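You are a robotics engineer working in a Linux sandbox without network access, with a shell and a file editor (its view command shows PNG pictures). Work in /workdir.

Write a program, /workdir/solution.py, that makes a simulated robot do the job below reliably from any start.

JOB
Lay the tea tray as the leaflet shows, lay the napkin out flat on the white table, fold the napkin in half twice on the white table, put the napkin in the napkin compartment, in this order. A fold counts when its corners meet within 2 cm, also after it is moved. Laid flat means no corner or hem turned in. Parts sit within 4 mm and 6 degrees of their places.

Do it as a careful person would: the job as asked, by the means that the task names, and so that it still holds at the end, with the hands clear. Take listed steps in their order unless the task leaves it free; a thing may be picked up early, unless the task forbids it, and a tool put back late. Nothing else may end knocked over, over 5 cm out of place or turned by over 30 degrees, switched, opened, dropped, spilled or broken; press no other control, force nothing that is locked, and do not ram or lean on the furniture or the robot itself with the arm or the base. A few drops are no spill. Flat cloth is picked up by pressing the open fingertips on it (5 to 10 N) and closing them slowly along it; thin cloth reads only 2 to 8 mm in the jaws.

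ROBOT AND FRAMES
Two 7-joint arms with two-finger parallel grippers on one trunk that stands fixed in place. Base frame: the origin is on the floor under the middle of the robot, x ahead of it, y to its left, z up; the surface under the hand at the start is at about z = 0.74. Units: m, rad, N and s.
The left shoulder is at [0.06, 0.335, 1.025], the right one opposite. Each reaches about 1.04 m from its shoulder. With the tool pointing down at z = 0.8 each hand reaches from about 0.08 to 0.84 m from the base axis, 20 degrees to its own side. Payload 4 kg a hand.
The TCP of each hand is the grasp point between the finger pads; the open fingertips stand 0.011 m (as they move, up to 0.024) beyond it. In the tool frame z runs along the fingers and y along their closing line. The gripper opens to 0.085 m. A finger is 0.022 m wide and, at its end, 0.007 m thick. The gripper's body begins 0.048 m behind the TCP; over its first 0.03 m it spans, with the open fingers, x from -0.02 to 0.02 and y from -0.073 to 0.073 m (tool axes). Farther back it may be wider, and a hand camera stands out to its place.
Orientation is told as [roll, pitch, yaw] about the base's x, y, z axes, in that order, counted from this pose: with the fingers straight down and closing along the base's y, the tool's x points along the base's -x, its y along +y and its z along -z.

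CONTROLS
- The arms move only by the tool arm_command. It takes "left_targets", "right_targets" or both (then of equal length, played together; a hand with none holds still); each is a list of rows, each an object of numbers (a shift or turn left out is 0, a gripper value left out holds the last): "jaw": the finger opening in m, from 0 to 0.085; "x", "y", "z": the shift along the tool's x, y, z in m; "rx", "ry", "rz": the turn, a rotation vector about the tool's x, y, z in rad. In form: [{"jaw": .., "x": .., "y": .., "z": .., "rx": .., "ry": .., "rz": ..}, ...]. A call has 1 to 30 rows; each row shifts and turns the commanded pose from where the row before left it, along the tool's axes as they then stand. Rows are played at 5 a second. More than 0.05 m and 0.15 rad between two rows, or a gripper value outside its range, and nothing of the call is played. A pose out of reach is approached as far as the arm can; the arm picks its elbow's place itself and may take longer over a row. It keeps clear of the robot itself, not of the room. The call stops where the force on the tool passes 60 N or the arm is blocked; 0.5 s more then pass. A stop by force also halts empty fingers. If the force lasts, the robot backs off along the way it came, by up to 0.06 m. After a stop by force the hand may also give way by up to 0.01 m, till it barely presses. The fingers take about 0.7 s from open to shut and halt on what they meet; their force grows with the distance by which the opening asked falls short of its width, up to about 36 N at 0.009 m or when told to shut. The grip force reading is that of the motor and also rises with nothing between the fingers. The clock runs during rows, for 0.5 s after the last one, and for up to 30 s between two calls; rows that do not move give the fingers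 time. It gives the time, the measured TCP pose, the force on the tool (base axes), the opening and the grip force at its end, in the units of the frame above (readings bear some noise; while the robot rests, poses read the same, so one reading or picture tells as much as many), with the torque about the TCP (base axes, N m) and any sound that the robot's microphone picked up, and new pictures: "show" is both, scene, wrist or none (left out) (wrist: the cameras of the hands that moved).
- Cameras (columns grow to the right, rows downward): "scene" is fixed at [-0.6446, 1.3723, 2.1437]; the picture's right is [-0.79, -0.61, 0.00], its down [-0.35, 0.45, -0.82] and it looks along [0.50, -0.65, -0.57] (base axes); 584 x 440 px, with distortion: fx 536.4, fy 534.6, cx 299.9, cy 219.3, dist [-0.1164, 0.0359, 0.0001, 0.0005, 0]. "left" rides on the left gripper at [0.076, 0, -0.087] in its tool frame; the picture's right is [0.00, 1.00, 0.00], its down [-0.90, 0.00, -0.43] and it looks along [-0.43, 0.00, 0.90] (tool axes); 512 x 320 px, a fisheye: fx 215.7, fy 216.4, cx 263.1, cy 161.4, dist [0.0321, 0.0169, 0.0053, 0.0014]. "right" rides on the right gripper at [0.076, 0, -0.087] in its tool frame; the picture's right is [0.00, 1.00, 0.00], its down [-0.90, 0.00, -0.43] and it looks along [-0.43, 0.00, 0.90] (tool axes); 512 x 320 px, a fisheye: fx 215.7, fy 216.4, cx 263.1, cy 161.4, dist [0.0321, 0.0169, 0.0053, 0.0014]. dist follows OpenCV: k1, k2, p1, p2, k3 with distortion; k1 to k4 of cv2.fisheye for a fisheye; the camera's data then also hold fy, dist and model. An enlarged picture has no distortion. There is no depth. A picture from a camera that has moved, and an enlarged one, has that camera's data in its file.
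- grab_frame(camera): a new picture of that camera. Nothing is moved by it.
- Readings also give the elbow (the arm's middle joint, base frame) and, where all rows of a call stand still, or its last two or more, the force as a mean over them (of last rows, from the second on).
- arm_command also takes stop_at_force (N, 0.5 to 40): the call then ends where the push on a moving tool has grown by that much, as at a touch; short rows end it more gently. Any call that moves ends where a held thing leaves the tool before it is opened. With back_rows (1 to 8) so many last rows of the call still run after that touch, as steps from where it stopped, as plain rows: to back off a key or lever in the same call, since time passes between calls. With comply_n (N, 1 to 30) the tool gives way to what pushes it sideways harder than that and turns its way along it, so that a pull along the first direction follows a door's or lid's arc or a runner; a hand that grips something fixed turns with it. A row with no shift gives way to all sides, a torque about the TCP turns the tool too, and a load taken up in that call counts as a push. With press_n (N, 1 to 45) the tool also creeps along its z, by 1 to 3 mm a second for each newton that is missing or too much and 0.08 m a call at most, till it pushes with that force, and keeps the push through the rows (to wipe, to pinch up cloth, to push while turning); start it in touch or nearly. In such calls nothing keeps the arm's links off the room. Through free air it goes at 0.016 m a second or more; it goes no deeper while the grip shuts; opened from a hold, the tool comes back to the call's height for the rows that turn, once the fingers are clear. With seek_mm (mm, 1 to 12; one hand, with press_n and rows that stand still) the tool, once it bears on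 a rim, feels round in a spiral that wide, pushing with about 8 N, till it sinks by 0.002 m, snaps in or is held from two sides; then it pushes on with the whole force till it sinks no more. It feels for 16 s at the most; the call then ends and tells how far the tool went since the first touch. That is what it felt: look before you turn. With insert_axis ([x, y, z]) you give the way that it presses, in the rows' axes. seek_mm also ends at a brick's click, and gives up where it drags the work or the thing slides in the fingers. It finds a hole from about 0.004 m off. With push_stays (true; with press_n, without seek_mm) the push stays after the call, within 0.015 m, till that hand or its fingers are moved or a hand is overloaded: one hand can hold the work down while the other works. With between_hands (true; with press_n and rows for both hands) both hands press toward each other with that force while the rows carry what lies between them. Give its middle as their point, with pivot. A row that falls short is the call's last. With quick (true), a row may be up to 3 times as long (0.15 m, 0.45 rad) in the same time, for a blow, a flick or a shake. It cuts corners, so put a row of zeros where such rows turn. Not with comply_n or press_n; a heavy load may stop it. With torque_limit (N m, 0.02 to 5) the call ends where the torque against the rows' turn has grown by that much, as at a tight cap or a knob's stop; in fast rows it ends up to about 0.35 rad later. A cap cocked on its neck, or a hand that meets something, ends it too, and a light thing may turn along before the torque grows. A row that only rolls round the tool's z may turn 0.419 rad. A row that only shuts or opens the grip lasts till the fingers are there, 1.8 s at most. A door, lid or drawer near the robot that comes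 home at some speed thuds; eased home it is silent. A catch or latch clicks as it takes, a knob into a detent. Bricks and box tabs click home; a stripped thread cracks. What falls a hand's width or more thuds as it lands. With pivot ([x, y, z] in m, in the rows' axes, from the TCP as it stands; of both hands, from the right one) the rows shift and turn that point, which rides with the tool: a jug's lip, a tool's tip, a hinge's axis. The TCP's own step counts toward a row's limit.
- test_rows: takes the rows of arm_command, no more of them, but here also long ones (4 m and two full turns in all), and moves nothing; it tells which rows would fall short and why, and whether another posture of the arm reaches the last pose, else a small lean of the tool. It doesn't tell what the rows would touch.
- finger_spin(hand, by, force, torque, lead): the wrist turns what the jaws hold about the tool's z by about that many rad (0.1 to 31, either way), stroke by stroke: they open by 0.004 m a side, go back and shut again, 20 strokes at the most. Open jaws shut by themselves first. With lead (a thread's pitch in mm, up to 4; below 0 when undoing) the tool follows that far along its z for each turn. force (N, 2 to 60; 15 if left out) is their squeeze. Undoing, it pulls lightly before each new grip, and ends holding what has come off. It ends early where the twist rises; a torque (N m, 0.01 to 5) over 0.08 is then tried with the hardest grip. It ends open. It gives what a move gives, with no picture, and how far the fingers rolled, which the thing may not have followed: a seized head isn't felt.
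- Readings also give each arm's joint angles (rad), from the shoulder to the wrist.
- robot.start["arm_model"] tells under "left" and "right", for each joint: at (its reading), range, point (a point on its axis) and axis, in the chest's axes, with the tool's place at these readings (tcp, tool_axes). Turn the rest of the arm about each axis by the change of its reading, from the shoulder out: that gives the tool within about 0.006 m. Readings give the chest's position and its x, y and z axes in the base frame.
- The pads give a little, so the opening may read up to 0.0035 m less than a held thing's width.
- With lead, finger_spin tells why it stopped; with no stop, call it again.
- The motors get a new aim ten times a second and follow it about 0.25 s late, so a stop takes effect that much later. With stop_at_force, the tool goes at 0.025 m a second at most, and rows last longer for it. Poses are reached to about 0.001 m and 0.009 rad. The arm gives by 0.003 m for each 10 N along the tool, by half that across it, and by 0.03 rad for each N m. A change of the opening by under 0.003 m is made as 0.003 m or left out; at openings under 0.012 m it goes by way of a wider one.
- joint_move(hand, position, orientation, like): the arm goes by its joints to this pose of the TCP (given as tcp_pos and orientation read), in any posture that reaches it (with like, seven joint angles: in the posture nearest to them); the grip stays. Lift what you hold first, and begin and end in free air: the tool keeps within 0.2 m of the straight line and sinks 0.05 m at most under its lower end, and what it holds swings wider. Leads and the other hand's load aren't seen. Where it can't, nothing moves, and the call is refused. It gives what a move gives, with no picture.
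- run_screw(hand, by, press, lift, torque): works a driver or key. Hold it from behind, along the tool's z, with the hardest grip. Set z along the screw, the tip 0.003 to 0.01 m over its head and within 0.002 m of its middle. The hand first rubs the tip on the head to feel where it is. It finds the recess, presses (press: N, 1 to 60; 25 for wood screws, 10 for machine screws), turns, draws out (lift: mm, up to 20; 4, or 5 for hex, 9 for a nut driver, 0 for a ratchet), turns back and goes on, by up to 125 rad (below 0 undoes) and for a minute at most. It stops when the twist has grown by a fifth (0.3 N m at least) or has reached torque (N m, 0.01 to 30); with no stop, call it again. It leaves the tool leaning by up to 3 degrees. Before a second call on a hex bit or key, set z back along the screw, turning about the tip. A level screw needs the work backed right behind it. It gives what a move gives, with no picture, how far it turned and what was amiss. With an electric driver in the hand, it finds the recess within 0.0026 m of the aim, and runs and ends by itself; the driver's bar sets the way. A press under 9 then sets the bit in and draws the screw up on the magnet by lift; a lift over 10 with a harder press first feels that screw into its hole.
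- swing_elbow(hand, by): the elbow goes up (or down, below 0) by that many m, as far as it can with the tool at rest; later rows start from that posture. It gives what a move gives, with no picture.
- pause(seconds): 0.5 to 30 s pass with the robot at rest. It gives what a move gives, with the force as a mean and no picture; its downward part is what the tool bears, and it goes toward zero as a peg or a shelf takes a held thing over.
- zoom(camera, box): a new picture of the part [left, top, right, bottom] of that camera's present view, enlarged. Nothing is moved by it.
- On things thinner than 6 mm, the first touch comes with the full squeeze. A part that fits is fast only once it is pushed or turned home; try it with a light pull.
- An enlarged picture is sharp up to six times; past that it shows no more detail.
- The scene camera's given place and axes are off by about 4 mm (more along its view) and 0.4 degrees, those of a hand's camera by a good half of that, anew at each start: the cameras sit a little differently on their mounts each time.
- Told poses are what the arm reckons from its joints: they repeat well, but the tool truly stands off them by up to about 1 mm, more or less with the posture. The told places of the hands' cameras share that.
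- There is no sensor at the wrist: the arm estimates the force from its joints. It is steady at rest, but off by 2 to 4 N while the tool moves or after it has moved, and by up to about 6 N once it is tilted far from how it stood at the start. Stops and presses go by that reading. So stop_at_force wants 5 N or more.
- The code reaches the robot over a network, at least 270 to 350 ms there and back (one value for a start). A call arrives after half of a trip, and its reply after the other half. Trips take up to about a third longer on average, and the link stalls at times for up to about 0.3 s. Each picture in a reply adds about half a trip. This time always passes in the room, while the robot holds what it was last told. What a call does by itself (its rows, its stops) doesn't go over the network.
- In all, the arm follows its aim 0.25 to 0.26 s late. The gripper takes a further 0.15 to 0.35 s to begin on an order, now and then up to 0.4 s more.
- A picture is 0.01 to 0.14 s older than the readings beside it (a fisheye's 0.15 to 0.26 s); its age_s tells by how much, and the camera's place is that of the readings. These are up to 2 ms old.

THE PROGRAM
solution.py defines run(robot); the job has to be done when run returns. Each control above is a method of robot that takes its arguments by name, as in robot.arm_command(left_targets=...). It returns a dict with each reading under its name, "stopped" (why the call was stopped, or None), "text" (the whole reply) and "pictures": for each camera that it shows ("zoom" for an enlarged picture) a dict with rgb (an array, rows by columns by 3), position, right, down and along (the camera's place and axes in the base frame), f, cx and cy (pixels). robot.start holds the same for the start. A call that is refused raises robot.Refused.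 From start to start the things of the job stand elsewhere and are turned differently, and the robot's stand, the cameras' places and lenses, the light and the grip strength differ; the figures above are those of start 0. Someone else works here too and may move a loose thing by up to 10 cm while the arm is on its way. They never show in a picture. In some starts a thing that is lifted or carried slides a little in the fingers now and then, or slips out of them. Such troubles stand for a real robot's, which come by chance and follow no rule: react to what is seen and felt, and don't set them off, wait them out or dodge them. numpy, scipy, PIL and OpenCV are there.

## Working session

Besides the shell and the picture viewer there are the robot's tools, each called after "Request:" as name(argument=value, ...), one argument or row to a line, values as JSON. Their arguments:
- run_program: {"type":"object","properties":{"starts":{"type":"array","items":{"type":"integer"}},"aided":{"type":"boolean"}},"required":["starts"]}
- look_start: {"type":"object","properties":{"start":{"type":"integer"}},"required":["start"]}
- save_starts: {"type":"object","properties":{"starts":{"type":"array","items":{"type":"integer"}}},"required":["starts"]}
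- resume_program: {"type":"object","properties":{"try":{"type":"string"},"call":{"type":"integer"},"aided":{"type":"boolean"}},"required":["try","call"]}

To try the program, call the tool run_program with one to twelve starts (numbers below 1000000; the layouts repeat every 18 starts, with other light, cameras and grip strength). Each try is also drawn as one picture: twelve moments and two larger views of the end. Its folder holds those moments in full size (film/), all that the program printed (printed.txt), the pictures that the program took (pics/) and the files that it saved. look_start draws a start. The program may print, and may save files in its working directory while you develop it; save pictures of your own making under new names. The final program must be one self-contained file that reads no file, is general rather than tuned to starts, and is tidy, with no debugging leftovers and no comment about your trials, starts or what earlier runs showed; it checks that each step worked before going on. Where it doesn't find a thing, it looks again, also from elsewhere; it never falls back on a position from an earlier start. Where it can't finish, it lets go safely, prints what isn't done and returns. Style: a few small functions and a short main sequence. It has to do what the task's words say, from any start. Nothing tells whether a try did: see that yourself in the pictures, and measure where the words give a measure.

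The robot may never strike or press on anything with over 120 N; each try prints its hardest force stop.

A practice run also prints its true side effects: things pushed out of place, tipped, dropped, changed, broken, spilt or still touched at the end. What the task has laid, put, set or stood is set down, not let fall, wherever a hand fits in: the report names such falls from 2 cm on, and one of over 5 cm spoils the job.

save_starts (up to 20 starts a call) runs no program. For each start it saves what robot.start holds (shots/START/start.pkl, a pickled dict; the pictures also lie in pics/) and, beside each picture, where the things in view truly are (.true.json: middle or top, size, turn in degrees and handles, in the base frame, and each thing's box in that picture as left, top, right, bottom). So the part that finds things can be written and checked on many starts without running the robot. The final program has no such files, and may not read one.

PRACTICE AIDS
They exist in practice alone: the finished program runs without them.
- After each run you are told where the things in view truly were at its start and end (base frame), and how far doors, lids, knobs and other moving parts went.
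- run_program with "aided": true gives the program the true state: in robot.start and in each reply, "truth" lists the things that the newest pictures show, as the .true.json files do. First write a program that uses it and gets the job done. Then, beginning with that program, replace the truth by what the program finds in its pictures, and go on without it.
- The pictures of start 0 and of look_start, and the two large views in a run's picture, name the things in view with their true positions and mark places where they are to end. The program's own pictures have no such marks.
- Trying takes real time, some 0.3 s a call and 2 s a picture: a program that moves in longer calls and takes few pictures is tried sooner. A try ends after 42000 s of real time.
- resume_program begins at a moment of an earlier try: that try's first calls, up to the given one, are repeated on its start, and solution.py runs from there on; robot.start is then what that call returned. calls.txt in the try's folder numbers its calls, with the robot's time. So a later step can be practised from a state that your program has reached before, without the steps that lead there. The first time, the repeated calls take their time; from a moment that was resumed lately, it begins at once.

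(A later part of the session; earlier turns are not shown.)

```bash
cd /workdir && cat src/core.py src/main.py
```

```text
from collections import namedtuple
from itertools import cycle, permutations

import cv2
import numpy as np
from scipy.optimize import least_squares
from scipy.spatial.transform import Rotation

HANDS = ("left", "right")
SIDE = {"left": 1, "right": -1}
SHOULDER = {h: np.array([0.06, 0.335 * SIDE[h], 1.025]) for h in HANDS}
WRIST = 0.31                  # from the TCP to the wrist centre
NEAR, REACH = 0.27, 0.715     # from the shoulder to the wrist centre
TIPS = 0.024                  # from the TCP to the shut fingertips
CAMERA = np.array([0.076, 0, -0.087])
DOWN = np.diag([-1.0, 1.0, -1.0])
POSTURE = [0.1, 0.1, 0.0, 1.5, 0.0, 1.5, 1.5]
TABLE_Z = 0.74
X, Y = np.eye(2)

# Balls (x, y, z, radius in tool axes) that stand for the hand, its camera and the wrist.
HAND_BALLS = np.array([
    [0, 0.02, -0.005, 0.02], [0, -0.02, -0.005, 0.02], [0, 0.04, -0.06, 0.027], [0, -0.04, -0.06, 0.027],
    [0, 0, -0.11, 0.045], [0, 0, -0.18, 0.048], [0, 0, -0.25, 0.05], [0, 0, -0.31, 0.065],
    [0.076, 0, -0.095, 0.028], [0.06, 0.025, -0.17, 0.03], [0.06, -0.025, -0.17, 0.03], [-0.05, 0, -0.11, 0.025]])

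# tilt is a level vector: the way the fingers lean, as long as the angle.
Pose = namedtuple("Pose", "p yaw tilt jaw", defaults=(np.zeros(2), None))


class Setback(Exception):
    """A step did not work; the caller looks again and starts it anew."""


class OutOfReach(Setback):
    """No hand pose was found for a step; nothing has moved."""


# ---------------------------------------------------------------- geometry

def norm(v):
    return np.linalg.norm(v, axis=-1)


def unit(v):
    return np.asarray(v, float) / (norm(v) + 1e-12)


def heading(v):
    return float(np.arctan2(v[1], v[0]))


def toward(angle):
    return np.array([np.cos(angle), np.sin(angle)])


def turned(v, angle):
    return norm(v) * toward(heading(v) + angle)


def wrap(a, middle=0.0, period=2 * np.pi):
    return (a - middle + period / 2) % period - period / 2 + middle


def at(xy, z):
    return np.array([xy[0], xy[1], z])


def shifted(pose, xy=(0, 0), dz=0.0):
    return pose._replace(p=pose.p + at(xy, dz))


def raised(pose, dz):
    return shifted(pose, dz=dz)


def axes(pose):
    lean = Rotation.from_rotvec([pose.tilt[1], -pose.tilt[0], 0.0])
    return (lean * Rotation.from_euler("z", pose.yaw)).as_matrix() @ DOWN


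def posed(p, R, yaw):
    """The pose with these axes, its yaw counted near a given one."""
    pose = Pose(p, 0.0, unit(R[:2, 2]) * np.arctan2(norm(R[:2, 2]), -R[2, 2]))
    return pose._replace(yaw=wrap(-heading((axes(pose).T @ R)[:, 0]), yaw))


def fingertips(pose):
    return pose.p + TIPS * axes(pose)[:, 2]


def leaned(pose, lean):
    """The pose turned about its shut fingertips, so that the fingers lean that much more."""
    R = Rotation.from_rotvec([lean[1], -lean[0], 0.0]).as_matrix() @ axes(pose)
    return posed(fingertips(pose) - TIPS * R[:, 2], R, pose.yaw)._replace(jaw=pose.jaw)


def opened(pose, jaw):
    """The pose with the fingers opened; if one of them lies lower, it stays where it is."""
    R = axes(pose)
    return pose._replace(p=pose.p + R[:, 1] * np.clip(2 * R[2, 1], -1, 1) * jaw / 2 + R[:, 2] * 1.5 * jaw ** 2, jaw=jaw)


def arm_span(hand, pose):
    """From the shoulder to the wrist centre."""
    return pose.p - WRIST * axes(pose)[:, 2] - SHOULDER[hand]


def mid_yaw(hand, pose):
    """The yaw at which the wrist is in the middle of its range."""
    return heading(arm_span(hand, pose)) + np.pi * SIDE[hand]


def in_reach(hand, pose):
    """The pose, leaned as far as the arm needs to get there."""
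    out = unit((pose.p - SHOULDER[hand])[:2])
    while norm(pose.tilt) < 1.3:
        span = norm(arm_span(hand, pose))
        if NEAR <= span <= REACH:
            break
        pose = pose._replace(tilt=pose.tilt + 0.004 * np.sign(span - NEAR) * out)
    return pose


def blend(a, b, s):
    return Pose(*(u + s * (v - u) for u, v in zip(a[:3], b[:3])), b.jaw)


def fingertips_on(xy, z, yaw, pitch, jaw=0.0):
    """The pose that has the lowest edge of the fingertips at a height, the fingers pitched about their closing line."""
    pose = Pose(np.zeros(3), yaw, pitch * toward(yaw))
    return pose._replace(p=at(xy, z + 0.011 * abs(np.sin(pitch))) - (TIPS - 1.5 * jaw ** 2) * axes(pose)[:, 2])


def row_between(a, b):
    R = axes(a)
    step = (*(R.T @ (b.p - a.p)), *Rotation.from_matrix(R.T @ axes(b)).as_rotvec())
    row = dict(zip(("x", "y", "z", "rx", "ry", "rz"), map(float, step)))
    return row if b.jaw is None else {**row, "jaw": float(np.clip(b.jaw, 0, 0.085))}


def hand_balls(pose):
    return pose.p + HAND_BALLS[:, :3] @ axes(pose).T


def hand_gap(a, b):
    return (norm(hand_balls(a)[:, None] - hand_balls(b)) - HAND_BALLS[:, 3] - HAND_BALLS[:, 3, None]).min()


# ---------------------------------------------------------------- pictures

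def project(pic, points):
    """The pixels at which a hand camera's picture shows these points."""
    rays = (points - pic["position"]) @ np.array([pic["right"], pic["down"], pic["along"]]).T
    if pic.get("model") == "fisheye":
        r = norm(rays[..., :2]) + 1e-12
        t = np.arctan2(r, rays[..., 2])
        scale = t * (1 + sum(k * t ** (2 * i + 2) for i, k in enumerate(pic["dist"]))) / r
    else:
        scale = 1 / np.maximum(rays[..., 2], 1e-6)
    return rays[..., :2] * scale[..., None] * [pic["f"], pic.get("fy", pic["f"])] + [pic["cx"], pic["cy"]]


def remounted(pic, mount):
    """The picture, its camera shifted by mount[:3] and turned by mount[3:] in its own axes."""
    R = np.array([pic["right"], pic["down"], pic["along"]]).T
    new_axes = (R @ Rotation.from_rotvec(mount[3:]).as_matrix()).T
    return {**pic, "position": pic["position"] + R @ mount[:3], **dict(zip(("right", "down", "along"), new_axes))}


def table_colour(rgb, guess, likeness):
    """The colour of the white table in a picture: of what has about the tint of a guess at it."""
    tint = rgb / guess
    grey = rgb[(tint.min(2) > likeness * tint.max(2)) & (rgb.sum(2) > 150)]
    return np.median(grey, 0) if len(grey) > 200 else guess


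class Plan:
    """A picture redrawn as a map of a level plane: rows run along x, columns along y."""

    def __init__(self, pic, centre, half, z, res=0.001):
        steps = np.arange(-round(half / res), round(half / res) + 1) * res
        self.res, self.white = res, pic["white"]
        self.xy = np.stack(np.meshgrid(centre[0] + steps, centre[1] + steps, indexing="ij"), -1)
        pixels = project(pic, np.dstack([self.xy, np.full(self.xy.shape[:2], z)]))
        self.rgb = cv2.remap(pic["rgb"], pixels.astype(np.float32), None, cv2.INTER_LINEAR).astype(np.float32)

    def colours(self):
        """The map's colours as parts of the white table's."""
        rgb = cv2.GaussianBlur(self.rgb, (0, 0), 0.7)
        return rgb / table_colour(rgb, self.white, 0.9)


class Shape:
    """The outline of the largest patch that a mask marks in a map."""

    def __init__(self, plan, mask, name):
        mask = cv2.morphologyEx(mask.astype(np.uint8), cv2.MORPH_OPEN, np.ones((3, 3), np.uint8))
        mask = cv2.morphologyEx(mask, cv2.MORPH_CLOSE, cv2.getStructuringElement(cv2.MORPH_ELLIPSE, (13, 13)))
        contour = max(cv2.findContours(mask, cv2.RETR_EXTERNAL, cv2.CHAIN_APPROX_NONE)[0], key=cv2.contourArea, default=None)
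        if contour is None or cv2.contourArea(contour) * plan.res ** 2 < 0.002:
            raise Setback(f"the {name} is not in view")
        self.inside = plan.xy[cv2.drawContours(0 * mask, [contour], -1, 1, -1) > 0]
        self.outline = plan.xy[contour[:, 0, 1], contour[:, 0, 0]]
        self.centre = self.inside.mean(0)
        self.cell = plan.res ** 2
        self.area = len(self.inside) * self.cell

    def corners(self):
        """Where the lines along the four sides meet, in order round the shape."""
        corners = cv2.boxPoints(cv2.minAreaRect(self.outline.astype(np.float32))).astype(float)
        for _ in range(2):
            lines = []
            for a, b in zip(corners, np.roll(corners, -1, 0)):
                way = unit(b - a)
                across = np.array([-way[1], way[0]])
                s, t = (self.outline - a) @ way, (self.outline - a) @ across
                on_side = (abs(t) < 0.03) & (s > 0.02) & (s < norm(b - a) - 0.02)
                slope, shift = np.polyfit(s[on_side], t[on_side], 1) if on_side.sum() > 20 else (0, 0)
                lines.append((across - slope * way, (across - slope * way) @ a + shift))
            corners = np.array([np.linalg.solve([m[0], n[0]], [m[1], n[1]]) for m, n in zip(lines[-1:] + lines, lines)])
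        return corners

    def sides(self):
        return norm(self.corners() - np.roll(self.corners(), 1, 0))

    def farthest(self, way):
        return self.outline[np.argmax(self.outline @ way)]

    def misfit(self, side):
        """How far the outline is from a square with this side: at its corners, along its sides and in its size."""
        corners = self.corners()
        return (max(norm(self.outline - c).min() for c in corners),
                max(abs(cv2.pointPolygonTest(corners.astype(np.float32), tuple(p), True)) for p in self.outline[::5]),
                abs(self.sides() - side).max())

    def middle_line(self, way):
        """The middles of the two opposite sides that lie most nearly along way from each other, the leading one first."""
        corners = self.corners()
        middles = (corners + np.roll(corners, 1, 0)) / 2
        k = np.argmax([unit(m - corners.mean(0)) @ way for m in middles])
        return middles[k], middles[k - 2]


# ---------------------------------------------------------------- the robot

class Rig:
    """Moves the hands through poses and takes their pictures."""

    def __init__(self, robot):
        self.robot = robot
        self.last = robot.start
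        self.mount = {h: np.zeros(6) for h in HANDS}
        self.white = {h: np.full(3, 150.0) for h in HANDS}

    def pose(self, hand):
        R = Rotation.from_euler("xyz", self.last[hand + "_orientation"]).as_matrix() @ DOWN
        pose = posed(np.array(self.last[hand + "_tcp_pos"], float), R, 0.0)
        return pose._replace(yaw=wrap(pose.yaw, mid_yaw(hand, pose) - SIDE[hand] * self.last[hand + "_joint angles"][6]))

    def width(self, hand):
        return self.last[hand + "_gripper_width"]

    def settle(self, leeway=0.0):
        """Bring the arms into their usual posture, elbows up and wrists unwound, unless they are that near it.
        An upper arm that leans back may turn over at the shoulder."""
        for hand in ("right", "left"):
            s, joints = SIDE[hand], np.array(self.last[hand + "_joint angles"])
            if joints[1] < 0 or abs(joints - POSTURE)[:6].max() >= leeway:
                try:
                    self.last = self.robot.joint_move(hand=hand, position=[0.41, 0.30 * s, 1.10], orientation=[0.0, 0.0, s * np.pi / 2], like=POSTURE)
                except self.robot.Refused as refusal:
                    print("Settling the arms:", refusal)

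    def tuck_elbow(self):
        """Bring the right elbow up if it has swung out toward the wall."""
        elbow = self.last["right_elbow"] - SHOULDER["right"]
        outward = unit(np.cross(arm_span("right", self.pose("right")), [0, 0, 1]))
        if elbow[1] < -0.05 and elbow @ outward > 0.07:
            try:
                self.last = self.robot.swing_elbow(hand="right", by=0.15)
            except self.robot.Refused as refusal:
                print("Raising the elbow:", refusal)

    def rows(self, ways, step):
        """Rows that take the hands through their ways of poses, in step with each other."""
        now = {h: self.pose(h) for h in ways}
        rows = {h: [] for h in ways}
        for goals in zip(*ways.values()):
            goals = {h: in_reach(h, g) for h, g in zip(ways, goals)}
            count = int(max(norm(g.p - now[h].p) / step for h, g in goals.items())) + 1
            while True:
                stops = {h: [now[h]] + [in_reach(h, blend(now[h], g, (k + 1) / count)) for k in range(count)] for h, g in goals.items()}
                new = {h: [row_between(a, b) for a, b in zip(s, s[1:])] for h, s in stops.items()}
                turn = max(max(norm([r["rx"], r["ry"], r["rz"]]) for n in new.values() for r in n),
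                           max(abs(g.yaw - now[h].yaw) / count for h, g in goals.items()))
                if turn < 0.145 or count > 90:
                    break
                count = max(count + 1, int(count * turn / 0.145))
            for h in ways:
                rows[h] += new[h]
            now = goals
        return rows

    def play(self, rows, **options):
        """Play rows; tells why they were stopped, if they were."""
        for i in range(0, max(map(len, rows.values())), 30):
            if "right" in rows:
                self.tuck_elbow()
            try:
                self.last = self.robot.arm_command(**{h + "_targets": r[i:i + 30] for h, r in rows.items()}, **options)
            except self.robot.Refused as refusal:
                return str(refusal)
            if self.last["stopped"]:
                break
        return self.last["stopped"]

    def attempt(self, ways, step=0.047, **options):
        return self.play(self.rows(ways, step), **options)

    def move(self, ways, step=0.047):
        """Go all the way, or raise a Setback."""
        stopped = self.attempt(ways, step)
        if stopped:
            raise Setback(stopped)
        for hand, way in ways.items():
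            if norm(self.pose(hand).p - way[-1].p) > 0.02:
                raise Setback(f"the {hand} hand did not get to its place")

    def go(self, hand, *way, step=0.047):
        self.move({hand: way}, step)

    def look(self, hand, centre, half):
        """An enlarged picture of what lies within half of a point. A wide one also tells the table's colour."""
        pose = self.pose(hand)
        R = axes(pose)
        lens = dict(position=pose.p + R @ CAMERA, right=R[:, 1], down=R @ [-0.902, 0, -0.431], along=R @ [-0.431, 0, 0.902],
                    f=215.7, cx=263.1, cy=161.4, model="fisheye", dist=[0.0321, 0.0169, 0.0053, 0.0014])
        pixels = project(lens, centre + half * np.array([at(toward(a), 0) for a in np.arange(16) * np.pi / 8]))
        box = np.clip([*pixels.min(0), *pixels.max(0)], 0, [512, 320, 512, 320])
        if min(box[2:] - box[:2]) < 20:
            raise Setback(f"the {hand} camera looks the wrong way")
        pic = self.robot.zoom(camera=hand, box=[int(b) for b in box])["pictures"]["zoom"]
        if half > 0.28:
            self.white[hand] = table_colour(pic["rgb"], np.full(3, 150.0), 0.72)
        return remounted({**pic, "white": self.white[hand]}, self.mount[hand])

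    def calibrate(self, hand, centre, half, shape):
        """Work out how the camera sits on the hand from three views of a thing with four corners; tells these, the near right one first."""
        pictures, seen = [], []
        for quarters, height in ((3, 0.34), (2, 0.42), (1, 0.34)):
            self.go(hand, viewpoint(hand, centre, height, SIDE[hand] * quarters * np.pi / 2))
            self.mount[hand] = np.zeros(6)
            pictures.append(self.look(hand, centre, half))
            corners = shape(Plan(pictures[-1], centre, half, centre[2])).corners()
            seen.append(corners[np.argsort([wrap(heading(c - centre[:2])) for c in corners])])

        def pixels(pic, corners):
            return project(pic, np.c_[corners.reshape(4, 2), np.full(4, centre[2])]).ravel()

        def errors(v):
            return np.concatenate([150 * v[:6]] + [pixels(remounted(p, v[:6]), v[6:]) - pixels(p, c) for p, c in zip(pictures, seen)])

        best = least_squares(errors, np.r_[np.zeros(6), seen[1].ravel()], loss="soft_l1").x
        self.mount[hand] = best[:6]
        return best[6:].reshape(4, 2)


def viewpoint(hand, xy, height, yaw=None):
    """The pose that holds the camera over a point, with the open fingers as far out of the way as the arm's reach allows."""
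    out = unit(xy[:2] - SHOULDER[hand][:2])
    yaw = heading(out) + np.pi * SIDE[hand] if yaw is None else yaw
    for lean in np.arange(0, 1.0, 0.02):
        pose = Pose(np.zeros(3), yaw, lean * out - 0.17 * toward(yaw), 0.085)
        pose = pose._replace(p=at(xy, TABLE_Z + height) - axes(pose) @ CAMERA)
        if norm(arm_span(hand, pose)) < REACH:
            break
    return pose


# ---------------------------------------------------------------- the job

def put_napkin_away(rig, tray):
    """Lay the napkin flat, fold it twice and stow it; after a setback all three are done anew."""
    napkin = None
    for count in range(5):
        napkin = Folder(rig, tray.xy, napkin and napkin.edge, 0.0015 * count)
        cloth = napkin.spread()
        try:
            square = napkin.fold(cloth)
            tray.measure()
            napkin.stow(square, tray.compartment())
            return
        except Setback as setback:
            print("Folding and stowing the napkin:", setback)
            napkin.recover()
    raise Setback("the napkin could not be folded and stowed")


def check_tray(tray):
    """Look once more at the parts that show from above, and set right any that has been shifted."""
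    tray.measure()
    for part in PARTS:
        if all(other.on != part.name for other in PARTS):
            tray.lay(part)


def run(robot):
    rig = Rig(robot)
    left_to_do = ["lay the tea tray", "lay the napkin flat, fold it twice and put it in its compartment", "check the tray"]
    try:
        rig.settle()
        rig.go("left", Pose(np.array([0.42, 0.5, 1.05]), np.pi, jaw=0.085))
        tray = Tray(rig)
        for part in PARTS:
            tray.lay(part)
        left_to_do.pop(0)
        put_napkin_away(rig, tray)
        left_to_do.pop(0)
        check_tray(tray)
        print("The tray is laid and the folded napkin lies in its compartment.")
    except Setback as setback:
        print(f"Stopped, as {setback}. Not done:", "; ".join(left_to_do))
    rig.attempt({h: [raised(rig.pose(h), max(0.02, TABLE_Z + 0.3 - rig.pose(h).p[2]))._replace(jaw=0.085)] for h in HANDS})
```

```bash
cd /workdir && cat src/fold.py
```

```text
# ---------------------------------------------------------------- folding and stowing the napkin

# The doubled napkin lies a little askew, so that its near right corners hang over the table's edge and can be taken by their faces.
SKEW, STRIP_OVERHANG, SQUARE_OVERHANG = 0.2, 0.022, 0.022
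ALONG, ACROSS = toward(np.pi / 2 - SKEW), toward(-SKEW)

# A grip by the faces: the way that the fingers point, their lean, how far they reach in, and how low they pass under the corner.
Bite = namedtuple("Bite", "way lean depth under")
STRIP_BITE = Bite(ALONG, 0.7, 0.019, 0.042)
SQUARE_BITES = {"left": Bite(toward(0.13 - np.pi / 2), 0.9, 0.023, 0.042), "right": Bite(toward(np.pi / 2 - 0.13), 0.8, 0.019, 0.033)}

# The first fold's way down: how far before the end, how high, how far the fingers lean back.
DESCENT = ((0.175, 0.14, 0), (0.175, 0.075, 0.2), (0.1, 0.04, 0.45), (0.03, 0.02, 0.65), (0.012, 0.013, 0.65), (0, 0.008, 0.65))
# The second fold's way over: the part of the way, the height, the part of the right hand's half turn, the left hand's lean.
FLIP = ((0.03, 0.02, 0, 0.6), (0.12, 0.045, 0.1, 0.3), (0.32, 0.07, 0.35, -0.1), (0.52, 0.08, 0.6, -0.4),
        (0.77, 0.06, 0.85, -0.55), (0.93, 0.028, 1, -0.55), (1, 0.011, 1, -0.55))
# The way down into the compartment: how far before the end, how high.
DRAPE = ((0.085, 0.118), (0.03, 0.04), (0.012, 0.018), (0, 0.012))


def face_grip(hand, xy, up, way, lean):
    """The pose that has the shut fingertips over a point, closing along way and leaning that way."""
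    return leaned(Pose(at(xy, TABLE_Z + up + TIPS), wrap(heading(way) + np.pi / 2, SIDE[hand] * np.pi, np.pi)), lean * way)


def crease_grip(xy, up, turn, lean=0.65):
    """The right hand's pose on the first crease, leaning outward as far as it reaches and, past that, along the crease."""
    for tilt in [-a * ACROSS for a in np.arange(lean, 0.25, -0.03)] + [-min(lean, 0.25) * ACROSS + b * ALONG for b in np.arange(0, 1, 0.03)]:
        pose = leaned(Pose(at(xy, TABLE_Z + up + TIPS), -SKEW - np.pi * (0.5 + turn)), tilt)
        if norm(arm_span("right", pose)) < REACH:
            break
    return pose


class Folder(Napkin):
    """Folds the flat napkin and puts it in its compartment; leeway is added to what the checks of the folds allow."""

    def __init__(self, rig, tray, edge, leeway):
        super().__init__(rig, tray, edge)
        self.leeway = leeway

    def take_measure(self, cloth):
        """Find out how the left camera sits, and with it just where the table ends."""
        self.rig.calibrate("left", at(cloth.centre, TABLE_Z + 0.002), 0.2, Cloth)
        self.edge = self.find_edge(np.array([self.edge, self.right + 0.34]), 0.05)

    def fold_once(self, cloth, corner):
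        """Pinch up both ends of the middle thread, comb the hanging halves over the table's edge and lay them down.
        The right hand keeps its hold."""
        rig = self.rig
        ends = cloth.middle_row(Y, (0.016, 0.016))
        closing = heading(ends[0] - ends[1]) - np.pi / 2
        carry = self.pinch({h: Spot(xy, closing, -closing - SKEW, leeway=0) for h, xy in zip(HANDS, ends)}, jaw=0.042, press=9)
        self.check_hold(HANDS)
        right = corner + 0.122 * ACROSS + 0.016 * ALONG
        left = right + (self.span() - 0.002) * ALONG
        paths = {"left": [leaned(carry["left"]._replace(p=at(left - back * ACROSS, TABLE_Z + TIPS + up)), -lean * ACROSS) for back, up, lean in DESCENT],
                 "right": [crease_grip(right - back * ACROSS, up, 0, lean) for back, up, lean in DESCENT]}
        self.hang({h: path[0] for h, path in paths.items()}, 0.05)
        rig.move({h: path[1:] for h, path in paths.items()}, step=0.03)
        self.check_hold(HANDS)
        wide = opened(rig.pose("left"), 0.03)
        rig.go("left", wide, *[shifted(wide, back * ACROSS, up) for back, up in ((0.012, 0.008), (0.025, 0.02), (0.025, 0.07))])
        return self.see("left", corner + NAPKIN * (ALONG / 2 + ACROSS / 4), 0.18)

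    def take_by_faces(self, hand, corner, out, bite, most=0.005):
        """Bring a finger up under a corner that points along out over the table's edge, and shut the other on it.
        A hold thicker than most has rumpled the corner and is taken again."""
        rig = self.rig

        def grip(depth, up=0.0, jaw=0.085):
            return opened(face_grip(hand, np.array([self.edge - 0.014, (corner + depth * bite.way)[1]]), 0.002 + up, bite.way, bite.lean), jaw)

        over = shifted(grip(-0.007, 0.07), -0.035 * X)
        upright = leaned(shifted(over, 0.08 * bite.way, 0.1), -bite.lean * bite.way)
        rig.go(hand, shifted(upright, -0.14 * bite.way) if hand == "right" else upright, over)
        for last in (False, True):
            corner = self.glance(hand, corner, 0.06).corner_near(corner, unit(out))
            beyond, under = shifted(grip(-0.015, -bite.under), -0.01 * X), grip(bite.depth - 0.006, -bite.under)
            rig.go(hand, beyond, step=0.03)
            rig.go(hand, under, *[grip(bite.depth + jaw / 16, 0, jaw) for jaw in np.linspace(0.085, -0.017, 13).clip(0)], step=0.012)
            if last or ONE_LAYER <= rig.width(hand) < most:
                break
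            rig.go(hand, *[grip(bite.depth, 0, jaw) for jaw in np.linspace(0.01, 0.085, 8)], under, beyond, over, step=0.015)
        self.check_hold([hand])
        return corner

    def fold_twice(self, strip, corner):
        """Carry the right end of the doubled napkin over onto its left end."""
        rig = self.rig
        target = strip.farthest(ALONG - ACROSS)
        corner = self.take_by_faces("left", corner, -ALONG - ACROSS, STRIP_BITE)
        starts = {h: fingertips(rig.pose(h))[:2] for h in HANDS}

        def carry(steps):
            ends = {h: target + ((starts[h] - corner) @ ACROSS + aside) * ACROSS - depth * ALONG
                    for h, aside, depth in (("left", 0.004, STRIP_BITE.depth), ("right", 0.005, 0.012))}
            xy = {h: [starts[h] + s * (ends[h] - starts[h]) for s, *_ in steps] for h in HANDS}
            rig.move({"left": [face_grip("left", c, up, ALONG, lean) for c, (_, up, _, lean) in zip(xy["left"], steps)],
                      "right": [crease_grip(c - 0.008 * np.sin(np.pi * s) * ACROSS, up + 0.004, turn) for c, (s, up, turn, _) in zip(xy["right"], steps)]}, step=0.018)
            self.check_hold(HANDS)

        for steps in (FLIP[:4], FLIP[4:5]):
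            carry(steps)
            target = self.glance("left", target, 0.06).corner_near(target, unit(ALONG - ACROSS))
        carry(FLIP[5:6])
        carry(FLIP[6:])
        self.let_go(["right"])
        self.let_go(["left"])
        self.clear()
        return self.see("left", target + NAPKIN / 4 * (ACROSS - ALONG), 0.13, TABLE_Z + 0.005)

    def check_folds(self, square):
        """Layers that have shifted on each other make the outline longer than half a hem, or notch its corner."""
        over = square.sides() - NAPKIN / 2
        faults = (over.max(), (over[:2] + over[2:]).max() / 2, -over.min(), square.misfit(NAPKIN / 2)[0])
        if any(np.greater(faults, np.array([0.0105, 0.007, 0.016, 0.012]) + self.leeway)):
            raise Setback("the corners of the folded napkin do not meet")

    def fold(self, cloth):
        self.take_measure(cloth)
        corner = np.array([self.edge - STRIP_OVERHANG, max(0.02, self.right - 0.01, 0.31 - 0.8 * self.edge)])
        strip = self.fold_once(self.find(), corner)
        if abs(strip.share - 0.5) > 0.05 or strip.overhang(-ACROSS) > 0.008 + self.leeway:
            raise Setback("the first fold is not in the middle")
        square = self.fold_twice(strip, corner)
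        self.check_folds(square)
        return square

    def slide(self, corner, along):
        """Press the folded napkin with the open fingers and slide it so that its four corners hang over the table's edge."""
        start = corner - 0.058 * along + 0.042 * turned(along, -np.pi / 2)
        end = np.array([self.edge - SQUARE_OVERHANG + 0.042, max(start[1], 0.6 - 0.9 * self.edge)])
        turn = wrap(np.pi / 2 - heading(along))
        self.touch({"left": Spot(start, heading(along), turn, end - start, 0)}, TABLE_Z + 0.009, 0.075)
        pose = self.rig.pose("left")
        slide = self.rig.rows({"left": [shifted(pose, end - start)._replace(yaw=pose.yaw + turn)]}, 0.006)
        self.rig.play({"left": [STILL] * 6 + slide["left"] + [STILL]}, press_n=7)
        self.lift_off(["left"])
        return self.see("left", end + 0.026 * X - 0.01 * Y, 0.13, TABLE_Z + 0.005)

    def slide_to_edge(self, square):
        """Slide the folded napkin till its near side overhangs. As that side droops, its place is reckoned from the far one."""
        depth = None
        for _ in range(4):
            along = unit(np.subtract(*square.middle_line(Y)))
            across = turned(along, -np.pi / 2)
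            far = max(square.corners(), key=lambda c: c @ (along + across))
            depth = depth or (far - square.corner_near(square.farthest(along - across), unit(along - across))) @ across
            corner = far - depth * across
            if abs(corner[0] - self.edge + SQUARE_OVERHANG) < 0.005 and abs(along[0]) < 0.05:
                return square, far - NAPKIN / 4 * (along + across)
            square = self.slide(corner, along)
        raise Setback("the folded napkin would not slide to the table's edge")

    def stow(self, square, compartment):
        """Both hands take the napkin's near side, the left one at its four corners, and drape it into the compartment.
        The right hand then holds the layers down while the left one draws out from under them."""
        rig, leans = self.rig, {"left": 0.7, "right": 0.5}
        square, centre = self.slide_to_edge(square)
        for hand in HANDS:
            out = SIDE[hand] * Y - X
            self.take_by_faces(hand, square.farthest(out), out, SQUARE_BITES[hand], 0.005 if hand == "left" else 0.02)
        starts = {h: fingertips(rig.pose(h))[:2] - 0.001 * SIDE[h] * Y for h in HANDS}
        shift = compartment - centre - 0.005 * X
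        legs = [([(0.005 * X, 0.03), (0.06 * X, 0.17)], 0.02)]
        legs += [([(offset, 0.17)], 0.025) for offset in np.linspace(0.06 * X, shift + 0.1 * X, 4)[1:]]
        for stops, step in legs + [([(shift + back * X, up) for back, up in DRAPE], 0.012)]:
            rig.move({h: [face_grip(h, starts[h] + offset, up, SQUARE_BITES[h].way, leans[h]) for offset, up in stops] for h in HANDS}, step)
            self.check_hold(HANDS)
        self.let_go(["right"], -Y)
        pin = face_grip("right", starts["left"] + shift + [0.008, -0.045], 0.02, Y, 0.4)._replace(jaw=0.0)
        rig.go("right", raised(pin, 0.05), pin)
        rig.play({"right": [STILL] * 8}, press_n=6, push_stays=True)
        self.let_go(["left"])
        self.lift_off(["right"])
        self.clear()
        square = self.see("right", compartment, 0.13, FLOOR_Z + 0.005)
        if not 0.2 < square.share < 0.29 or (abs(square.outline - compartment) > COMPARTMENT / 2).any():
            raise Setback("the napkin does not lie folded in its compartment")
```

```bash
cd /workdir && cat src/cloth.py
```

```text
# ---------------------------------------------------------------- seeing the napkin

NAPKIN = 0.274                # the length of a hem
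STRIPE = 0.0048               # the width of the check's white stripes

Tip = namedtuple("Tip", "xy inward angle")
Hem = namedtuple("Hem", "left right inward")
Corner = namedtuple("Corner", "xy inward gap")


class Cloth(Shape):
    """The napkin's outline in a map of the table."""

    def __init__(self, plan):
        r, g, b = plan.colours().transpose(2, 0, 1)
        super().__init__(plan, (b < 0.83 * r) & (g - b > 0.58 * (r - b)) & (g - b < 0.9 * (r - b)) & (r > 0.25), "napkin")
        self.plan, self.whiteness = plan, b / (r + 1e-6)
        self.share = self.area / NAPKIN ** 2

    def tip_at(self, xy, radius=0.03):
        near = self.inside[norm(self.inside - xy) < radius]
        return Tip(xy, unit(near.mean(0) - xy), 2 * len(near) * self.cell / radius ** 2)

    def tips(self):
        """The outline's outer bends, the sharpest first."""
        hull = cv2.convexHull(self.outline.astype(np.float32))[:, 0].astype(float)
        tips = []
        for tip in sorted(map(self.tip_at, hull), key=lambda t: t.angle):
            if all(norm(tip.xy - t.xy) > (0.04 if t.angle < 1.8 else 0.02) for t in tips):
                tips.append(tip)
        return tips

    def tip_far_from(self, xy):
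        return self.tip_at(self.outline[np.argmax(norm(self.outline - xy))])

    def hems(self):
        """Pairs of tips that may have a hem between them, each with how unlike a whole hem they look."""
        hems = []
        for a, b in permutations([t for t in self.tips() if 0.6 < t.angle < 2.6], 2):
            along, length = unit(a.xy - b.xy), norm(a.xy - b.xy)
            inward = np.array([along[1], -along[0]])
            inward *= np.sign((self.centre - a.xy) @ inward)
            beyond = -((self.outline - a.xy) @ inward).min()
            if 0.2 < length < 0.31 and beyond < 0.025 and -0.5 < heading(along) < 2.4 and b.xy[1] < max(0.3, a.xy[1] - 0.1):
                hems.append((abs(a.angle - 1.57) + abs(b.angle - 1.57) + abs(length - NAPKIN) / 0.04 + beyond / 0.03, Hem(a.xy, b.xy, inward)))
        return hems

    def corner(self, xy, inward):
        """Where the hems meet near a point, and how far short of that the cloth ends."""
        sides = np.array([toward(heading(inward) + turn) for turn in (np.pi / 4, -np.pi / 4)])
        near = (self.outline[norm(self.outline - xy) < 0.06] - xy) @ sides.T
        hems = [near[(near[:, 1 - k] > 0.025) & (abs(near[:, k]) < 0.018), k] for k in (0, 1)]
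        meet = np.array([np.median(hem) if len(hem) > 4 else 0.0 for hem in hems])
        on_diagonal = (near - meet)[abs((near - meet) @ [1, -1]) < 0.0042]
        return Corner(xy + meet @ sides, inward, on_diagonal.sum(1).min(initial=0.06) / np.sqrt(2))

    def whiteness_at(self, points):
        cells = np.round((points - self.plan.xy[0, 0]) / self.plan.res).astype(int).clip(0, len(self.whiteness) - 1)
        return self.whiteness[cells[..., 0], cells[..., 1]]

    def middle_row(self, way, insets):
        """Two points on the thread that halves the napkin, just inside its edges and the one along way first.
        That thread runs beside the middle stripe, on the side of the hem that has a stripe of its own."""
        ends = self.middle_line(way)
        along = unit(ends[0] - ends[1])
        across = np.array([-along[1], along[0]])
        rim = self.outline[abs((self.outline - self.centre) @ along) < 0.05]
        side = max((1, -1), key=lambda s: np.median(self.whiteness_at(rim[s * (rim - self.centre) @ across > 0] - 0.003 * s * across)))
        offsets, points = np.linspace(-0.016, 0.016, 65), []
        for xy in (ends[0] - insets[0] * along, ends[1] + insets[1] * along):
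            patch = xy + offsets[:, None, None] * across + 1.25 * offsets[16:-16, None] * along
            profile = np.convolve(np.median(self.whiteness_at(patch), 1), np.hanning(15), "same")
            points.append(xy + (offsets[np.argmax(profile)] + side * STRIPE / 2) * across)
        return points

    def overhang(self, way):
        """For layers that run along way from a crease: how far the longest reaches past half a hem."""
        corners = self.corners()
        a, b = corners[np.argsort(corners @ way)[:2]]
        out = unit([(a - b)[1], (b - a)[0]])
        return abs((self.outline - a) @ out).max() - NAPKIN / 2

    def corner_near(self, xy, out):
        """The corner that points along out: between the outline's tip and where the two hems would meet."""
        sides = np.array([toward(heading(out) + turn) for turn in (np.pi / 4, -np.pi / 4)])
        near = self.outline[norm(self.outline - xy) < 0.045]
        if not len(near):
            raise Setback("a corner of the napkin is not where it was")
        tip = near[np.argmax(near @ out)]
        return (tip + (near[norm(near - tip) < 0.025] @ sides.T).max(0) @ sides) / 2


def table_edge(plan):
    """The x at which the white table begins in a map: the farthest line along which the colour changes."""
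    change = norm(np.median(np.gradient(cv2.GaussianBlur(plan.rgb, (0, 0), 1.5), axis=0), 1))
    last = np.flatnonzero(change >= min(5, 0.3 * change.max()))[-1]
    return plan.xy[np.argmax(change * (abs(np.arange(len(change)) - last) < 8)), 0, 0]


# ---------------------------------------------------------------- handling the napkin

ONE_LAYER, FIRM, TWO_LAYERS = 0.0011, 0.00125, 0.0026   # the least that the jaws read on one layer, on a firm pinch of it and on two
STILL = {"z": 1e-4}
SPREAD_TRIES = 36

# A place to touch: the heading of the closing line, the turn or the slide that is to follow, and how far the closing line may be off.
Spot = namedtuple("Spot", "xy closing turn slide leeway", defaults=(0.0, np.zeros(2), 0.3))


def tip_spot(tip, inward, deeper, crosswise):
    """Where to pinch a tip, across or along it, so that both fingers press on it; it is to be turned until it points inward."""
    inset = max(np.clip(0.026 / np.tan(min(tip.angle, 2.5) / 2), 0.026, 0.04) + deeper, 0 if crosswise else 0.046)
    return Spot(tip.xy + inset * tip.inward, heading(tip.inward) + crosswise * np.pi / 2, wrap(heading(inward) - heading(tip.inward)))


def slope(length, last=0.012):
    """The way (how far before its end, how high) on which hanging cloth is drawn onto the table."""
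    return [(length + 0.08, length + 0.017), (length + 0.012, length - 0.008), (0.052, last + 0.02), (0, last)]


def comb(run, last=0.012):
    """The same from beyond the table's edge, which combs out what is turned under at the trailing hem."""
    return [(run - 0.08, 0.29), (run + 0.045, 0.29), (run + 0.045, 0.17), (run - 0.05, 0.11), (run - 0.15, 0.045), (0, last)]


class Hands:
    """The ways in which the two hands work on cloth."""

    def __init__(self, rig, tray):
        self.rig, self.tray = rig, tray
        self.tea_things = np.array([(*(tray + p.place), 0, 0, p.radius + 0.003, FLOOR_Z + p.seat + p.height) for p in PARTS])

    def parked(self, hand):
        return Pose(np.array([0.42, 0.58 if hand == "left" else self.tray[1] - 0.2, 1.0]), SIDE[hand] * np.pi, jaw=0.085)

    def clear(self):
        """Take the empty hands up and aside."""
        rig = self.rig
        rig.attempt({h: [raised(rig.pose(h), max(0, TABLE_Z + 0.17 - rig.pose(h).p[2])), self.parked(h)] for h in HANDS})
        rig.settle(0.9)

    def room(self, pose):
        """How far a hand keeps from the leaflet behind and from the things on the tray."""
        balls, radii = hand_balls(pose), HAND_BALLS[:, 3]
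        leaflet = 0.82 * (self.tray[0] + 0.18 - balls[:, 0]) + 0.57 * (balls[:, 2] - TABLE_Z)
        return min((leaflet - radii).min(), clearance(np.c_[balls, radii], self.tea_things))

    def grips(self, hand, spot, z, yaw=None):
        """The best poses in which a hand can touch a spot, each with a cost."""
        turns = [(wrap(spot.closing + np.pi / 2, 0, np.pi) + off * spot.leeway + k * np.pi, abs(off) * (spot.leeway > 0))
                 for off in np.linspace(-1, 1, 5 if spot.leeway else 1) for k in range(-2, 3)]
        grips = []
        for turn, off in turns if yaw is None else [(yaw, 0)]:
            for pitch in np.radians(np.arange(-40, 41, 4)):
                pose = fingertips_on(spot.xy, z, turn, pitch)
                twist = abs(turn - mid_yaw(hand, pose)), abs(turn + spot.turn - mid_yaw(hand, pose))
                if (twist[0] < 2.8 or yaw is not None) and all(NEAR < norm(arm_span(hand, p)) < REACH and self.room(p) > 0.005 for p in (pose, shifted(pose, spot.slide))):
                    grips.append((0.5 * abs(pitch) + pitch ** 2 + off + 0.03 * twist[0] + 3 * max(0, twist[1] - 2.5), pose))
        return sorted(grips, key=lambda g: g[0])[:50]

    def choose_grips(self, spots, z, holder=None, yaws=None):
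        options = {h: self.grips(h, s, z, yaws and yaws[h]) for h, s in spots.items()}
        if not all(options.values()):
            raise OutOfReach("the napkin is out of a hand's reach")
        if holder:
            options[holder] = [(0, self.rig.pose(holder))]
        if len(options) == 1:
            return {h: grips[0][1] for h, grips in options.items()}
        pairs = [(a[0] + b[0] + 40 * max(0, 0.02 - hand_gap(a[1], b[1])), a[1], b[1]) for a in options["left"] for b in options["right"]]
        best = dict(zip(HANDS, min(pairs, key=lambda p: p[0])[1:]))
        return {h: best[h] for h in spots}

    def touch(self, spots, z, jaw=0.0):
        """Bring the fingertips to just over the spots."""
        grips = {h: raised(g, -1.5 * jaw ** 2)._replace(jaw=jaw) for h, g in self.choose_grips(spots, z).items()}
        self.rig.move({h: [raised(g, 0.08), raised(g, 0.015), g] for h, g in grips.items()})
        return grips

    def lift_off(self, hands, height=0.08):
        self.rig.attempt({h: [raised(self.rig.pose(h), height)] for h in hands})

    def pinch(self, spots, jaw=0.036, press=7, holder=None):
        """Press the open fingertips on the spots and shut them slowly; tells the poses in which the hands are to carry."""
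        rig = self.rig
        on_tray = any(all(abs(spot.xy - self.tray) < TRAY / 2) for spot in spots.values())
        grips = self.choose_grips(spots, (FLOOR_Z if on_tray else TABLE_Z) + 0.001, holder)
        places = {**{h: rig.pose(h) for h in HANDS if h == holder}, **grips}
        span = places["left"].p - places["right"].p if len(places) == 2 else np.zeros(3)
        rows, ways = {}, {}
        for hand, grip in grips.items():
            R = axes(grip)
            touch = grip._replace(p=grip.p + R[:, 2] * 1.3 * jaw ** 2, jaw=jaw)
            aside = SIDE[hand] * unit(span)[:2]
            ways[hand] = [shifted(touch, 0.05 * aside, 0.13), raised(touch, 0.05), raised(touch, 0.012), raised(touch, 0.001)]
            give = -R[:2, 1] @ aside * jaw / 16
            rows[hand] = [STILL] * 6 + [{**STILL, "jaw": float(j), "y": float(give)} for j in np.linspace(jaw, 0, 9)[1:]] + [STILL] * 2
        try:
            rig.move(ways)
        except Setback as setback:
            raise OutOfReach(setback) from None
        if rig.play(rows, press_n=press):
            rig.play({h: [{**STILL, "jaw": float(j)} for j in np.linspace(rig.width(h), 0, 5)[1:]] + [STILL] * 2 for h in grips}, press_n=6)
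        self.lift_off(grips, 0.03)
        return {h: Pose(rig.pose(h).p, wrap(spots[h].closing + np.pi / 2, grips[h].yaw, np.pi) + spots[h].turn) for h in grips}

    def press_open(self, hands, way, jaw, slide):
        """Press the shut fingertips down and iron the cloth by opening them, while the hands slide along way."""
        rows = {}
        for hand in hands:
            along = float(axes(self.rig.pose(hand))[:2, 1] @ way)
            first = min(slide, jaw / 2)
            rows[hand] = ([STILL] * 5 + [{**STILL, "jaw": float(j), "y": along * first / 8} for j in np.linspace(0, jaw, 9)[1:]]
                          + [{**STILL, "y": along * (slide - first) / 4}] * 4)
        self.rig.play(rows, press_n=7.5)
        self.lift_off(hands)

    def check_hold(self, hands):
        for hand in hands:
            if not ONE_LAYER <= self.rig.width(hand) < 0.02:
                raise Setback(f"the {hand} hand has no proper hold of the napkin")

    def span(self):
        return norm(fingertips(self.rig.pose("left")) - fingertips(self.rig.pose("right")))

    def side_by_side(self, carry, x, y_right):
        """End poses for both hands in a line along y, as far apart as they are now."""
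        ys = {"right": y_right, "left": y_right + self.span() - 0.002}
        return {h: pose._replace(p=np.array([x, ys[h], 0])) for h, pose in carry.items()}

    def stretch(self, span):
        """Part the hands up to this span, or till the cloth is taut; tells by how much."""
        rig, before = self.rig, self.span()
        away = unit(rig.pose("left").p - rig.pose("right").p)[:2]
        if span > before + 0.005 and rig.attempt({"left": [shifted(rig.pose("left"), away * (span - before))]}, step=0.01, stop_at_force=5):
            rig.go("left", shifted(rig.pose("left"), -0.012 * away))
        self.check_hold(HANDS)
        return self.span() - before

    def hang(self, tops, lift):
        """Lift the cloth and take the hands to these poses; two keep their distance as they swing round."""
        starts = {h: raised(self.rig.pose(h), lift) for h in tops}
        ways = {h: [starts[h]] for h in tops}
        for s in (0.25, 0.5, 0.75) if len(tops) == 2 else ():
            poses = {h: blend(starts[h], tops[h], s) for h in HANDS}
            chord = (fingertips(poses["left"]) - fingertips(poses["right"]))[:2]
            for h in HANDS:
                ways[h].append(shifted(poses[h], SIDE[h] * unit(chord) * (self.span() - 0.002 - norm(chord)) / 2))
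        self.rig.move({h: ways[h] + [tops[h]] for h in tops})
        self.check_hold(tops)

    def drape(self, ends, way, descent, span=None):
        """Hang the cloth from the hands and draw it onto the table, so that it trails taut behind their end poses."""
        paths = {h: [end._replace(p=at(end.p[:2] - back * way, TABLE_Z + TIPS + up)) for back, up in descent] for h, end in ends.items()}
        self.hang({h: path[0] for h, path in paths.items()}, descent[0][1] * (0.36 if len(ends) == 2 else 0.95))
        if span:
            gain = self.stretch(span)
            paths["left"] = [shifted(pose, gain * Y) for pose in paths["left"]]
        self.rig.move({h: path[1:] for h, path in paths.items()}, step=0.03)

    def let_go(self, hands, way=(0, 0)):
        """Open the fingers and draw them off the cloth."""
        ways = {}
        for hand in hands:
            pose = opened(self.rig.pose(hand), 0.03)
            clear = pose._replace(p=pose.p - 0.035 * axes(pose)[:, 2] + at(0.008 * np.array(way), 0))
            ways[hand] = [pose, shifted(pose, 0.002 * np.array(way)), clear, raised(clear, 0.05)]
        self.rig.move(ways)


class Napkin(Hands):
    """Spreads the napkin, on the free table between the tray and the table's left end."""

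    def __init__(self, rig, tray, edge):
        super().__init__(rig, tray)
        self.clear()
        self.edge = edge or self.find_edge(tray + [-0.2, 0.5], 0.13)
        self.front, self.back = self.edge + 0.04, min(tray[0] + 0.15, 0.7)
        self.right = tray[1] + 0.18
        self.middle = np.array([self.back - NAPKIN / 2, self.right + NAPKIN / 2])
        self.last_hem = np.zeros(2)
        self.apex_crosswise = cycle((True, False))

    # ---- looking

    def find_edge(self, xy, half):
        self.rig.go("left", viewpoint("left", np.maximum(xy + 0.1 * X, [0.42, 0]), 0.4, np.pi))
        return table_edge(Plan(self.rig.look("left", at(xy, TABLE_Z), 1.45 * half), xy, half, TABLE_Z))

    def glance(self, hand, xy, half, z=TABLE_Z + 0.002):
        return Cloth(Plan(self.rig.look(hand, at(xy, z), half), xy, half * 1.1, z))

    def see(self, hand, xy, half, z=TABLE_Z + 0.002, aside=0.0):
        self.rig.go(hand, viewpoint(hand, xy + aside * Y, min(0.46, 0.1 + 1.4 * half), SIDE[hand] * np.pi))
        return self.glance(hand, xy, half, z)

    def find(self):
        """Find the whole napkin, with both hands empty."""
        self.clear()
        for xy in self.middle + np.array([[0, 0.05], [0, 0.3], [-0.05, -0.2]]):
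            try:
                cloth = self.see("left", xy, 0.3)
                if self.edge - 0.02 < cloth.centre[0] and cloth.centre[1] < self.right + 0.58:
                    return cloth if abs(cloth.outline - xy).max() < 0.29 else self.see("left", cloth.centre, 0.3)
            except Setback as setback:
                print("Looking for the napkin:", setback)
        raise Setback("the napkin was not found")

    def recover(self):
        """Lay down whatever the hands still hold, well inside the table."""
        rig = self.rig
        holding = [h for h in HANDS if ONE_LAYER <= rig.width(h) < 0.02]
        for hand in HANDS:
            if hand not in holding:
                rig.attempt({hand: [raised(rig.pose(hand), 0.002)._replace(jaw=max(0.04, rig.width(hand)))]})
                rig.attempt({hand: [raised(rig.pose(hand), max(0, TABLE_Z + 0.17 - rig.pose(hand).p[2])), self.parked(hand)]})
        if holding:
            poses = {h: rig.pose(h) for h in holding}
            shift = self.middle - np.mean([p.p[:2] for p in poses.values()], 0)
            rig.attempt({h: [raised(p, 0.04), shifted(p, shift, 0.04), shifted(p, shift + 0.05 * X, TABLE_Z + 0.04 - p.p[2])] for h, p in poses.items()})
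            rig.attempt({h: [rig.pose(h)._replace(jaw=0.04), raised(rig.pose(h), 0.1)] for h in holding})

    # ---- spreading

    def take_tip(self, hand, look, inward, holder=None, top_only=False):
        """Pinch the tip that look finds; after a miss again and farther in. For the top layer alone, the way of pinching changes each time."""
        for deeper in (0.012, 0.02, 0.04, 0.04) if top_only else (0.0, 0.012, 0.024):
            carry = self.pinch({hand: tip_spot(look(), inward, deeper, not top_only or next(self.apex_crosswise))}, holder=holder)
            if FIRM <= self.rig.width(hand) < (TWO_LAYERS if top_only else 0.02):
                return carry
            self.rig.go(hand, raised(self.rig.pose(hand), -0.02))
            self.let_go([hand])
        raise Setback(f"the {hand} hand could not take a corner")

    def untangle(self):
        """The tip that trails behind a hand is a corner, and behind a corner trails the opposite one. Laid down by
        these two the napkin is a triangle, whose apex shares a hem with either."""
        rig = self.rig
        end = np.array([np.clip(0.46, self.front + 0.09, self.back - 0.12), self.right + 0.4])

        def handiest():
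            tips = sorted(self.find().tips(), key=lambda t: t.angle - t.xy @ favoured
                          + 20 * np.clip(max(self.right - t.xy[1], self.front - t.xy[0], t.xy[0] - self.back), 0, 0.1))
            return next((t for t in tips if self.grips("left", tip_spot(t, -Y, 0.0, True), TABLE_Z)), tips[0])

        def trailing():
            return self.see("right", end - 0.26 * Y, 0.19).tip_far_from(end)

        def apex():
            return self.see("left", base + 0.1 * X, 0.2, aside=self.right + 0.24 - base[1]).tip_far_from(base - X)

        for favoured, least in ((2 * (Y - X), 0.315), (-6 * Y, 0.315), (-6 * Y, 0.28), (-6 * Y, 0.25)):
            self.drape({"left": self.take_tip("left", handiest, -Y)["left"]._replace(p=at(end, 0))}, Y, slope(0.35))
            if norm(trailing().xy - end) > least:
                break
            self.let_go(["left"], Y)
        else:
            raise Setback("the napkin would not come loose")
        carry = {"left": rig.pose("left")._replace(tilt=np.zeros(2)), **self.take_tip("right", trailing, Y, "left")}
        ends = self.side_by_side(carry, max(self.front + 0.02, 0.35), self.right + 0.02)
        self.drape(ends, -X, slope(0.175), 0.325)
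        self.let_go(["left"], -X)
        base = (ends["left"].p + ends["right"].p)[:2] / 2
        carry = {"right": carry["right"]._replace(yaw=carry["right"].yaw + np.pi / 4)}
        carry.update(self.take_tip("left", apex, -X - Y, "right", top_only=True))
        self.drape(self.side_by_side(carry, self.back, self.right + 0.027), X, comb(self.back - self.edge), 0.22)
        self.let_go(HANDS, X)
        self.last_hem = -X

    def lay_by(self, hem):
        """Pinch both ends of a hem, lay the napkin out behind it the same side up, and iron the pinches open."""
        along = unit(hem.left - hem.right)
        across = np.array([along[1], -along[0]])
        way, span = -np.sign(hem.inward @ across) * X, NAPKIN - 0.03
        x = self.back - 0.04 if way[0] > 0 else self.edge + 0.075
        carry = self.pinch({h: Spot(xy - 0.015 * SIDE[h] * along + 0.027 * hem.inward, heading(across), -heading(across)) for h, xy in zip(HANDS, hem)})
        self.last_hem = -way
        self.check_hold(HANDS)
        spots = {h: Spot(end.p[:2], 0.0, slide=0.025 * way) for h, end in self.side_by_side(carry, x, self.right + 0.015).items()}
        ends = self.choose_grips(spots, TABLE_Z + 0.001, yaws={h: carry[h].yaw for h in HANDS})
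        self.drape(ends, way, comb(x - self.edge, 0.022) if way[0] > 0 else slope(0.23, 0.022), span)
        poses = {h: self.rig.pose(h) for h in HANDS}
        self.rig.move({h: [shifted(p, -0.004 * way, -0.009), shifted(p, -0.016 * way, ends[h].p[2] - p.p[2])] for h, p in poses.items()}, step=0.008)
        self.press_open(HANDS, way, 0.036, 0.038)

    def lay_by_best_hem(self, cloth, bent):
        """Lay the napkin out anew by the best hem in reach; tells whether there was one.
        The far hem and the right one let it be combed, which straightens bent corners if they trail."""
        def cost(flaw, hem):
            along = unit(hem.left - hem.right)
            uncombed = hem.inward @ [along[1], -along[0]] > 0
            held = sum(min(norm(c.xy - hem.left), norm(c.xy - hem.right)) < 0.06 for c in bent)
            return flaw + 0.6 * held + (hem.inward @ self.last_hem > 0.7) + (cloth.share > 0.85) * uncombed * (0.9 + 0.2 * hem.inward[0])

        for _, hem in sorted(cloth.hems(), key=lambda h: cost(*h)):
            try:
                self.lay_by(hem)
                return True
            except OutOfReach:
                self.recover()
        return False

    def unbend(self, corner):
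        """Take a corner that stands up by its faces, carry it inward and press its crease the other way."""
        rig, inward = self.rig, corner.inward
        hand, hinge = "left" if inward[1] < 0 else "right", corner.xy + max(corner.gap, 0.0095) * inward
        self.clear()
        grip = raised(self.touch({hand: Spot(hinge, heading(inward), slide=0.075 * inward, leeway=0)}, TABLE_Z + 0.003, 0.032)[hand], 0.0015)
        rig.go(hand, *[grip._replace(jaw=jaw) for jaw in (0.022, 0.014, 0.006, 0, 0, 0)])
        if rig.width(hand) >= ONE_LAYER:
            way = [shifted(grip, on * inward, up)._replace(jaw=None) for on, up in ((0.008, 0.018), (0.03, 0.028), (0.055, 0.018), (0.075, 0.003))]
            rig.go(hand, *way, step=0.015)
            rig.play({hand: [STILL] * 6}, press_n=8)
            self.lift_off([hand], 0.02)
            rig.go(hand, *way[2::-1], step=0.015)
        rig.go(hand, rig.pose(hand)._replace(jaw=0.03), raised(rig.pose(hand), 0.002), raised(rig.pose(hand), 0.08))

    def bent_corners(self, cloth, limit):
        """Look at each corner from right above; tells those that end short by more than the limit."""
        points = sorted(cloth.corners(), key=lambda c: heading(c - cloth.centre))
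        corners = [self.see("left", xy, 0.075).corner(xy, unit(np.mean(points, 0) - xy)) for xy in points]
        return [corner for corner in corners if corner.gap > limit]

    def spread(self):
        """Work on the napkin till it is seen to lie flat. Corners are unbent for as long as that helps; then it is laid out anew."""
        fruitless, lays_due, last_gaps = 0, 0, np.inf
        for count in range(SPREAD_TRIES):
            leeway = 0.0003 * max(0, count - SPREAD_TRIES / 2)
            try:
                cloth = self.find()
                bent = self.bent_corners(cloth, 0.0078 + leeway) if cloth.share > 0.88 else []
                if not bent and all(np.less(cloth.misfit(NAPKIN), np.array([0.012, 0.0095, 0.014]) + leeway)):
                    return cloth
                gaps = sum(corner.gap for corner in bent)
                if gaps > last_gaps - 0.003:
                    lays_due = 2
                if bent and lays_due <= 0:
                    last_gaps = gaps
                    for corner in bent:
                        self.unbend(corner)
                    continue
                fruitless, lays_due, last_gaps = fruitless + (cloth.share < 0.85) + (cloth.share < 0.7), lays_due - 1, np.inf
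                if fruitless > 5 or cloth.share < 0.48 or not self.lay_by_best_hem(cloth, bent):
                    fruitless = lays_due = 0
                    self.untangle()
            except Setback as setback:
                print("Spreading the napkin:", setback)
                self.recover()
        raise Setback("the napkin would not lie flat")
```

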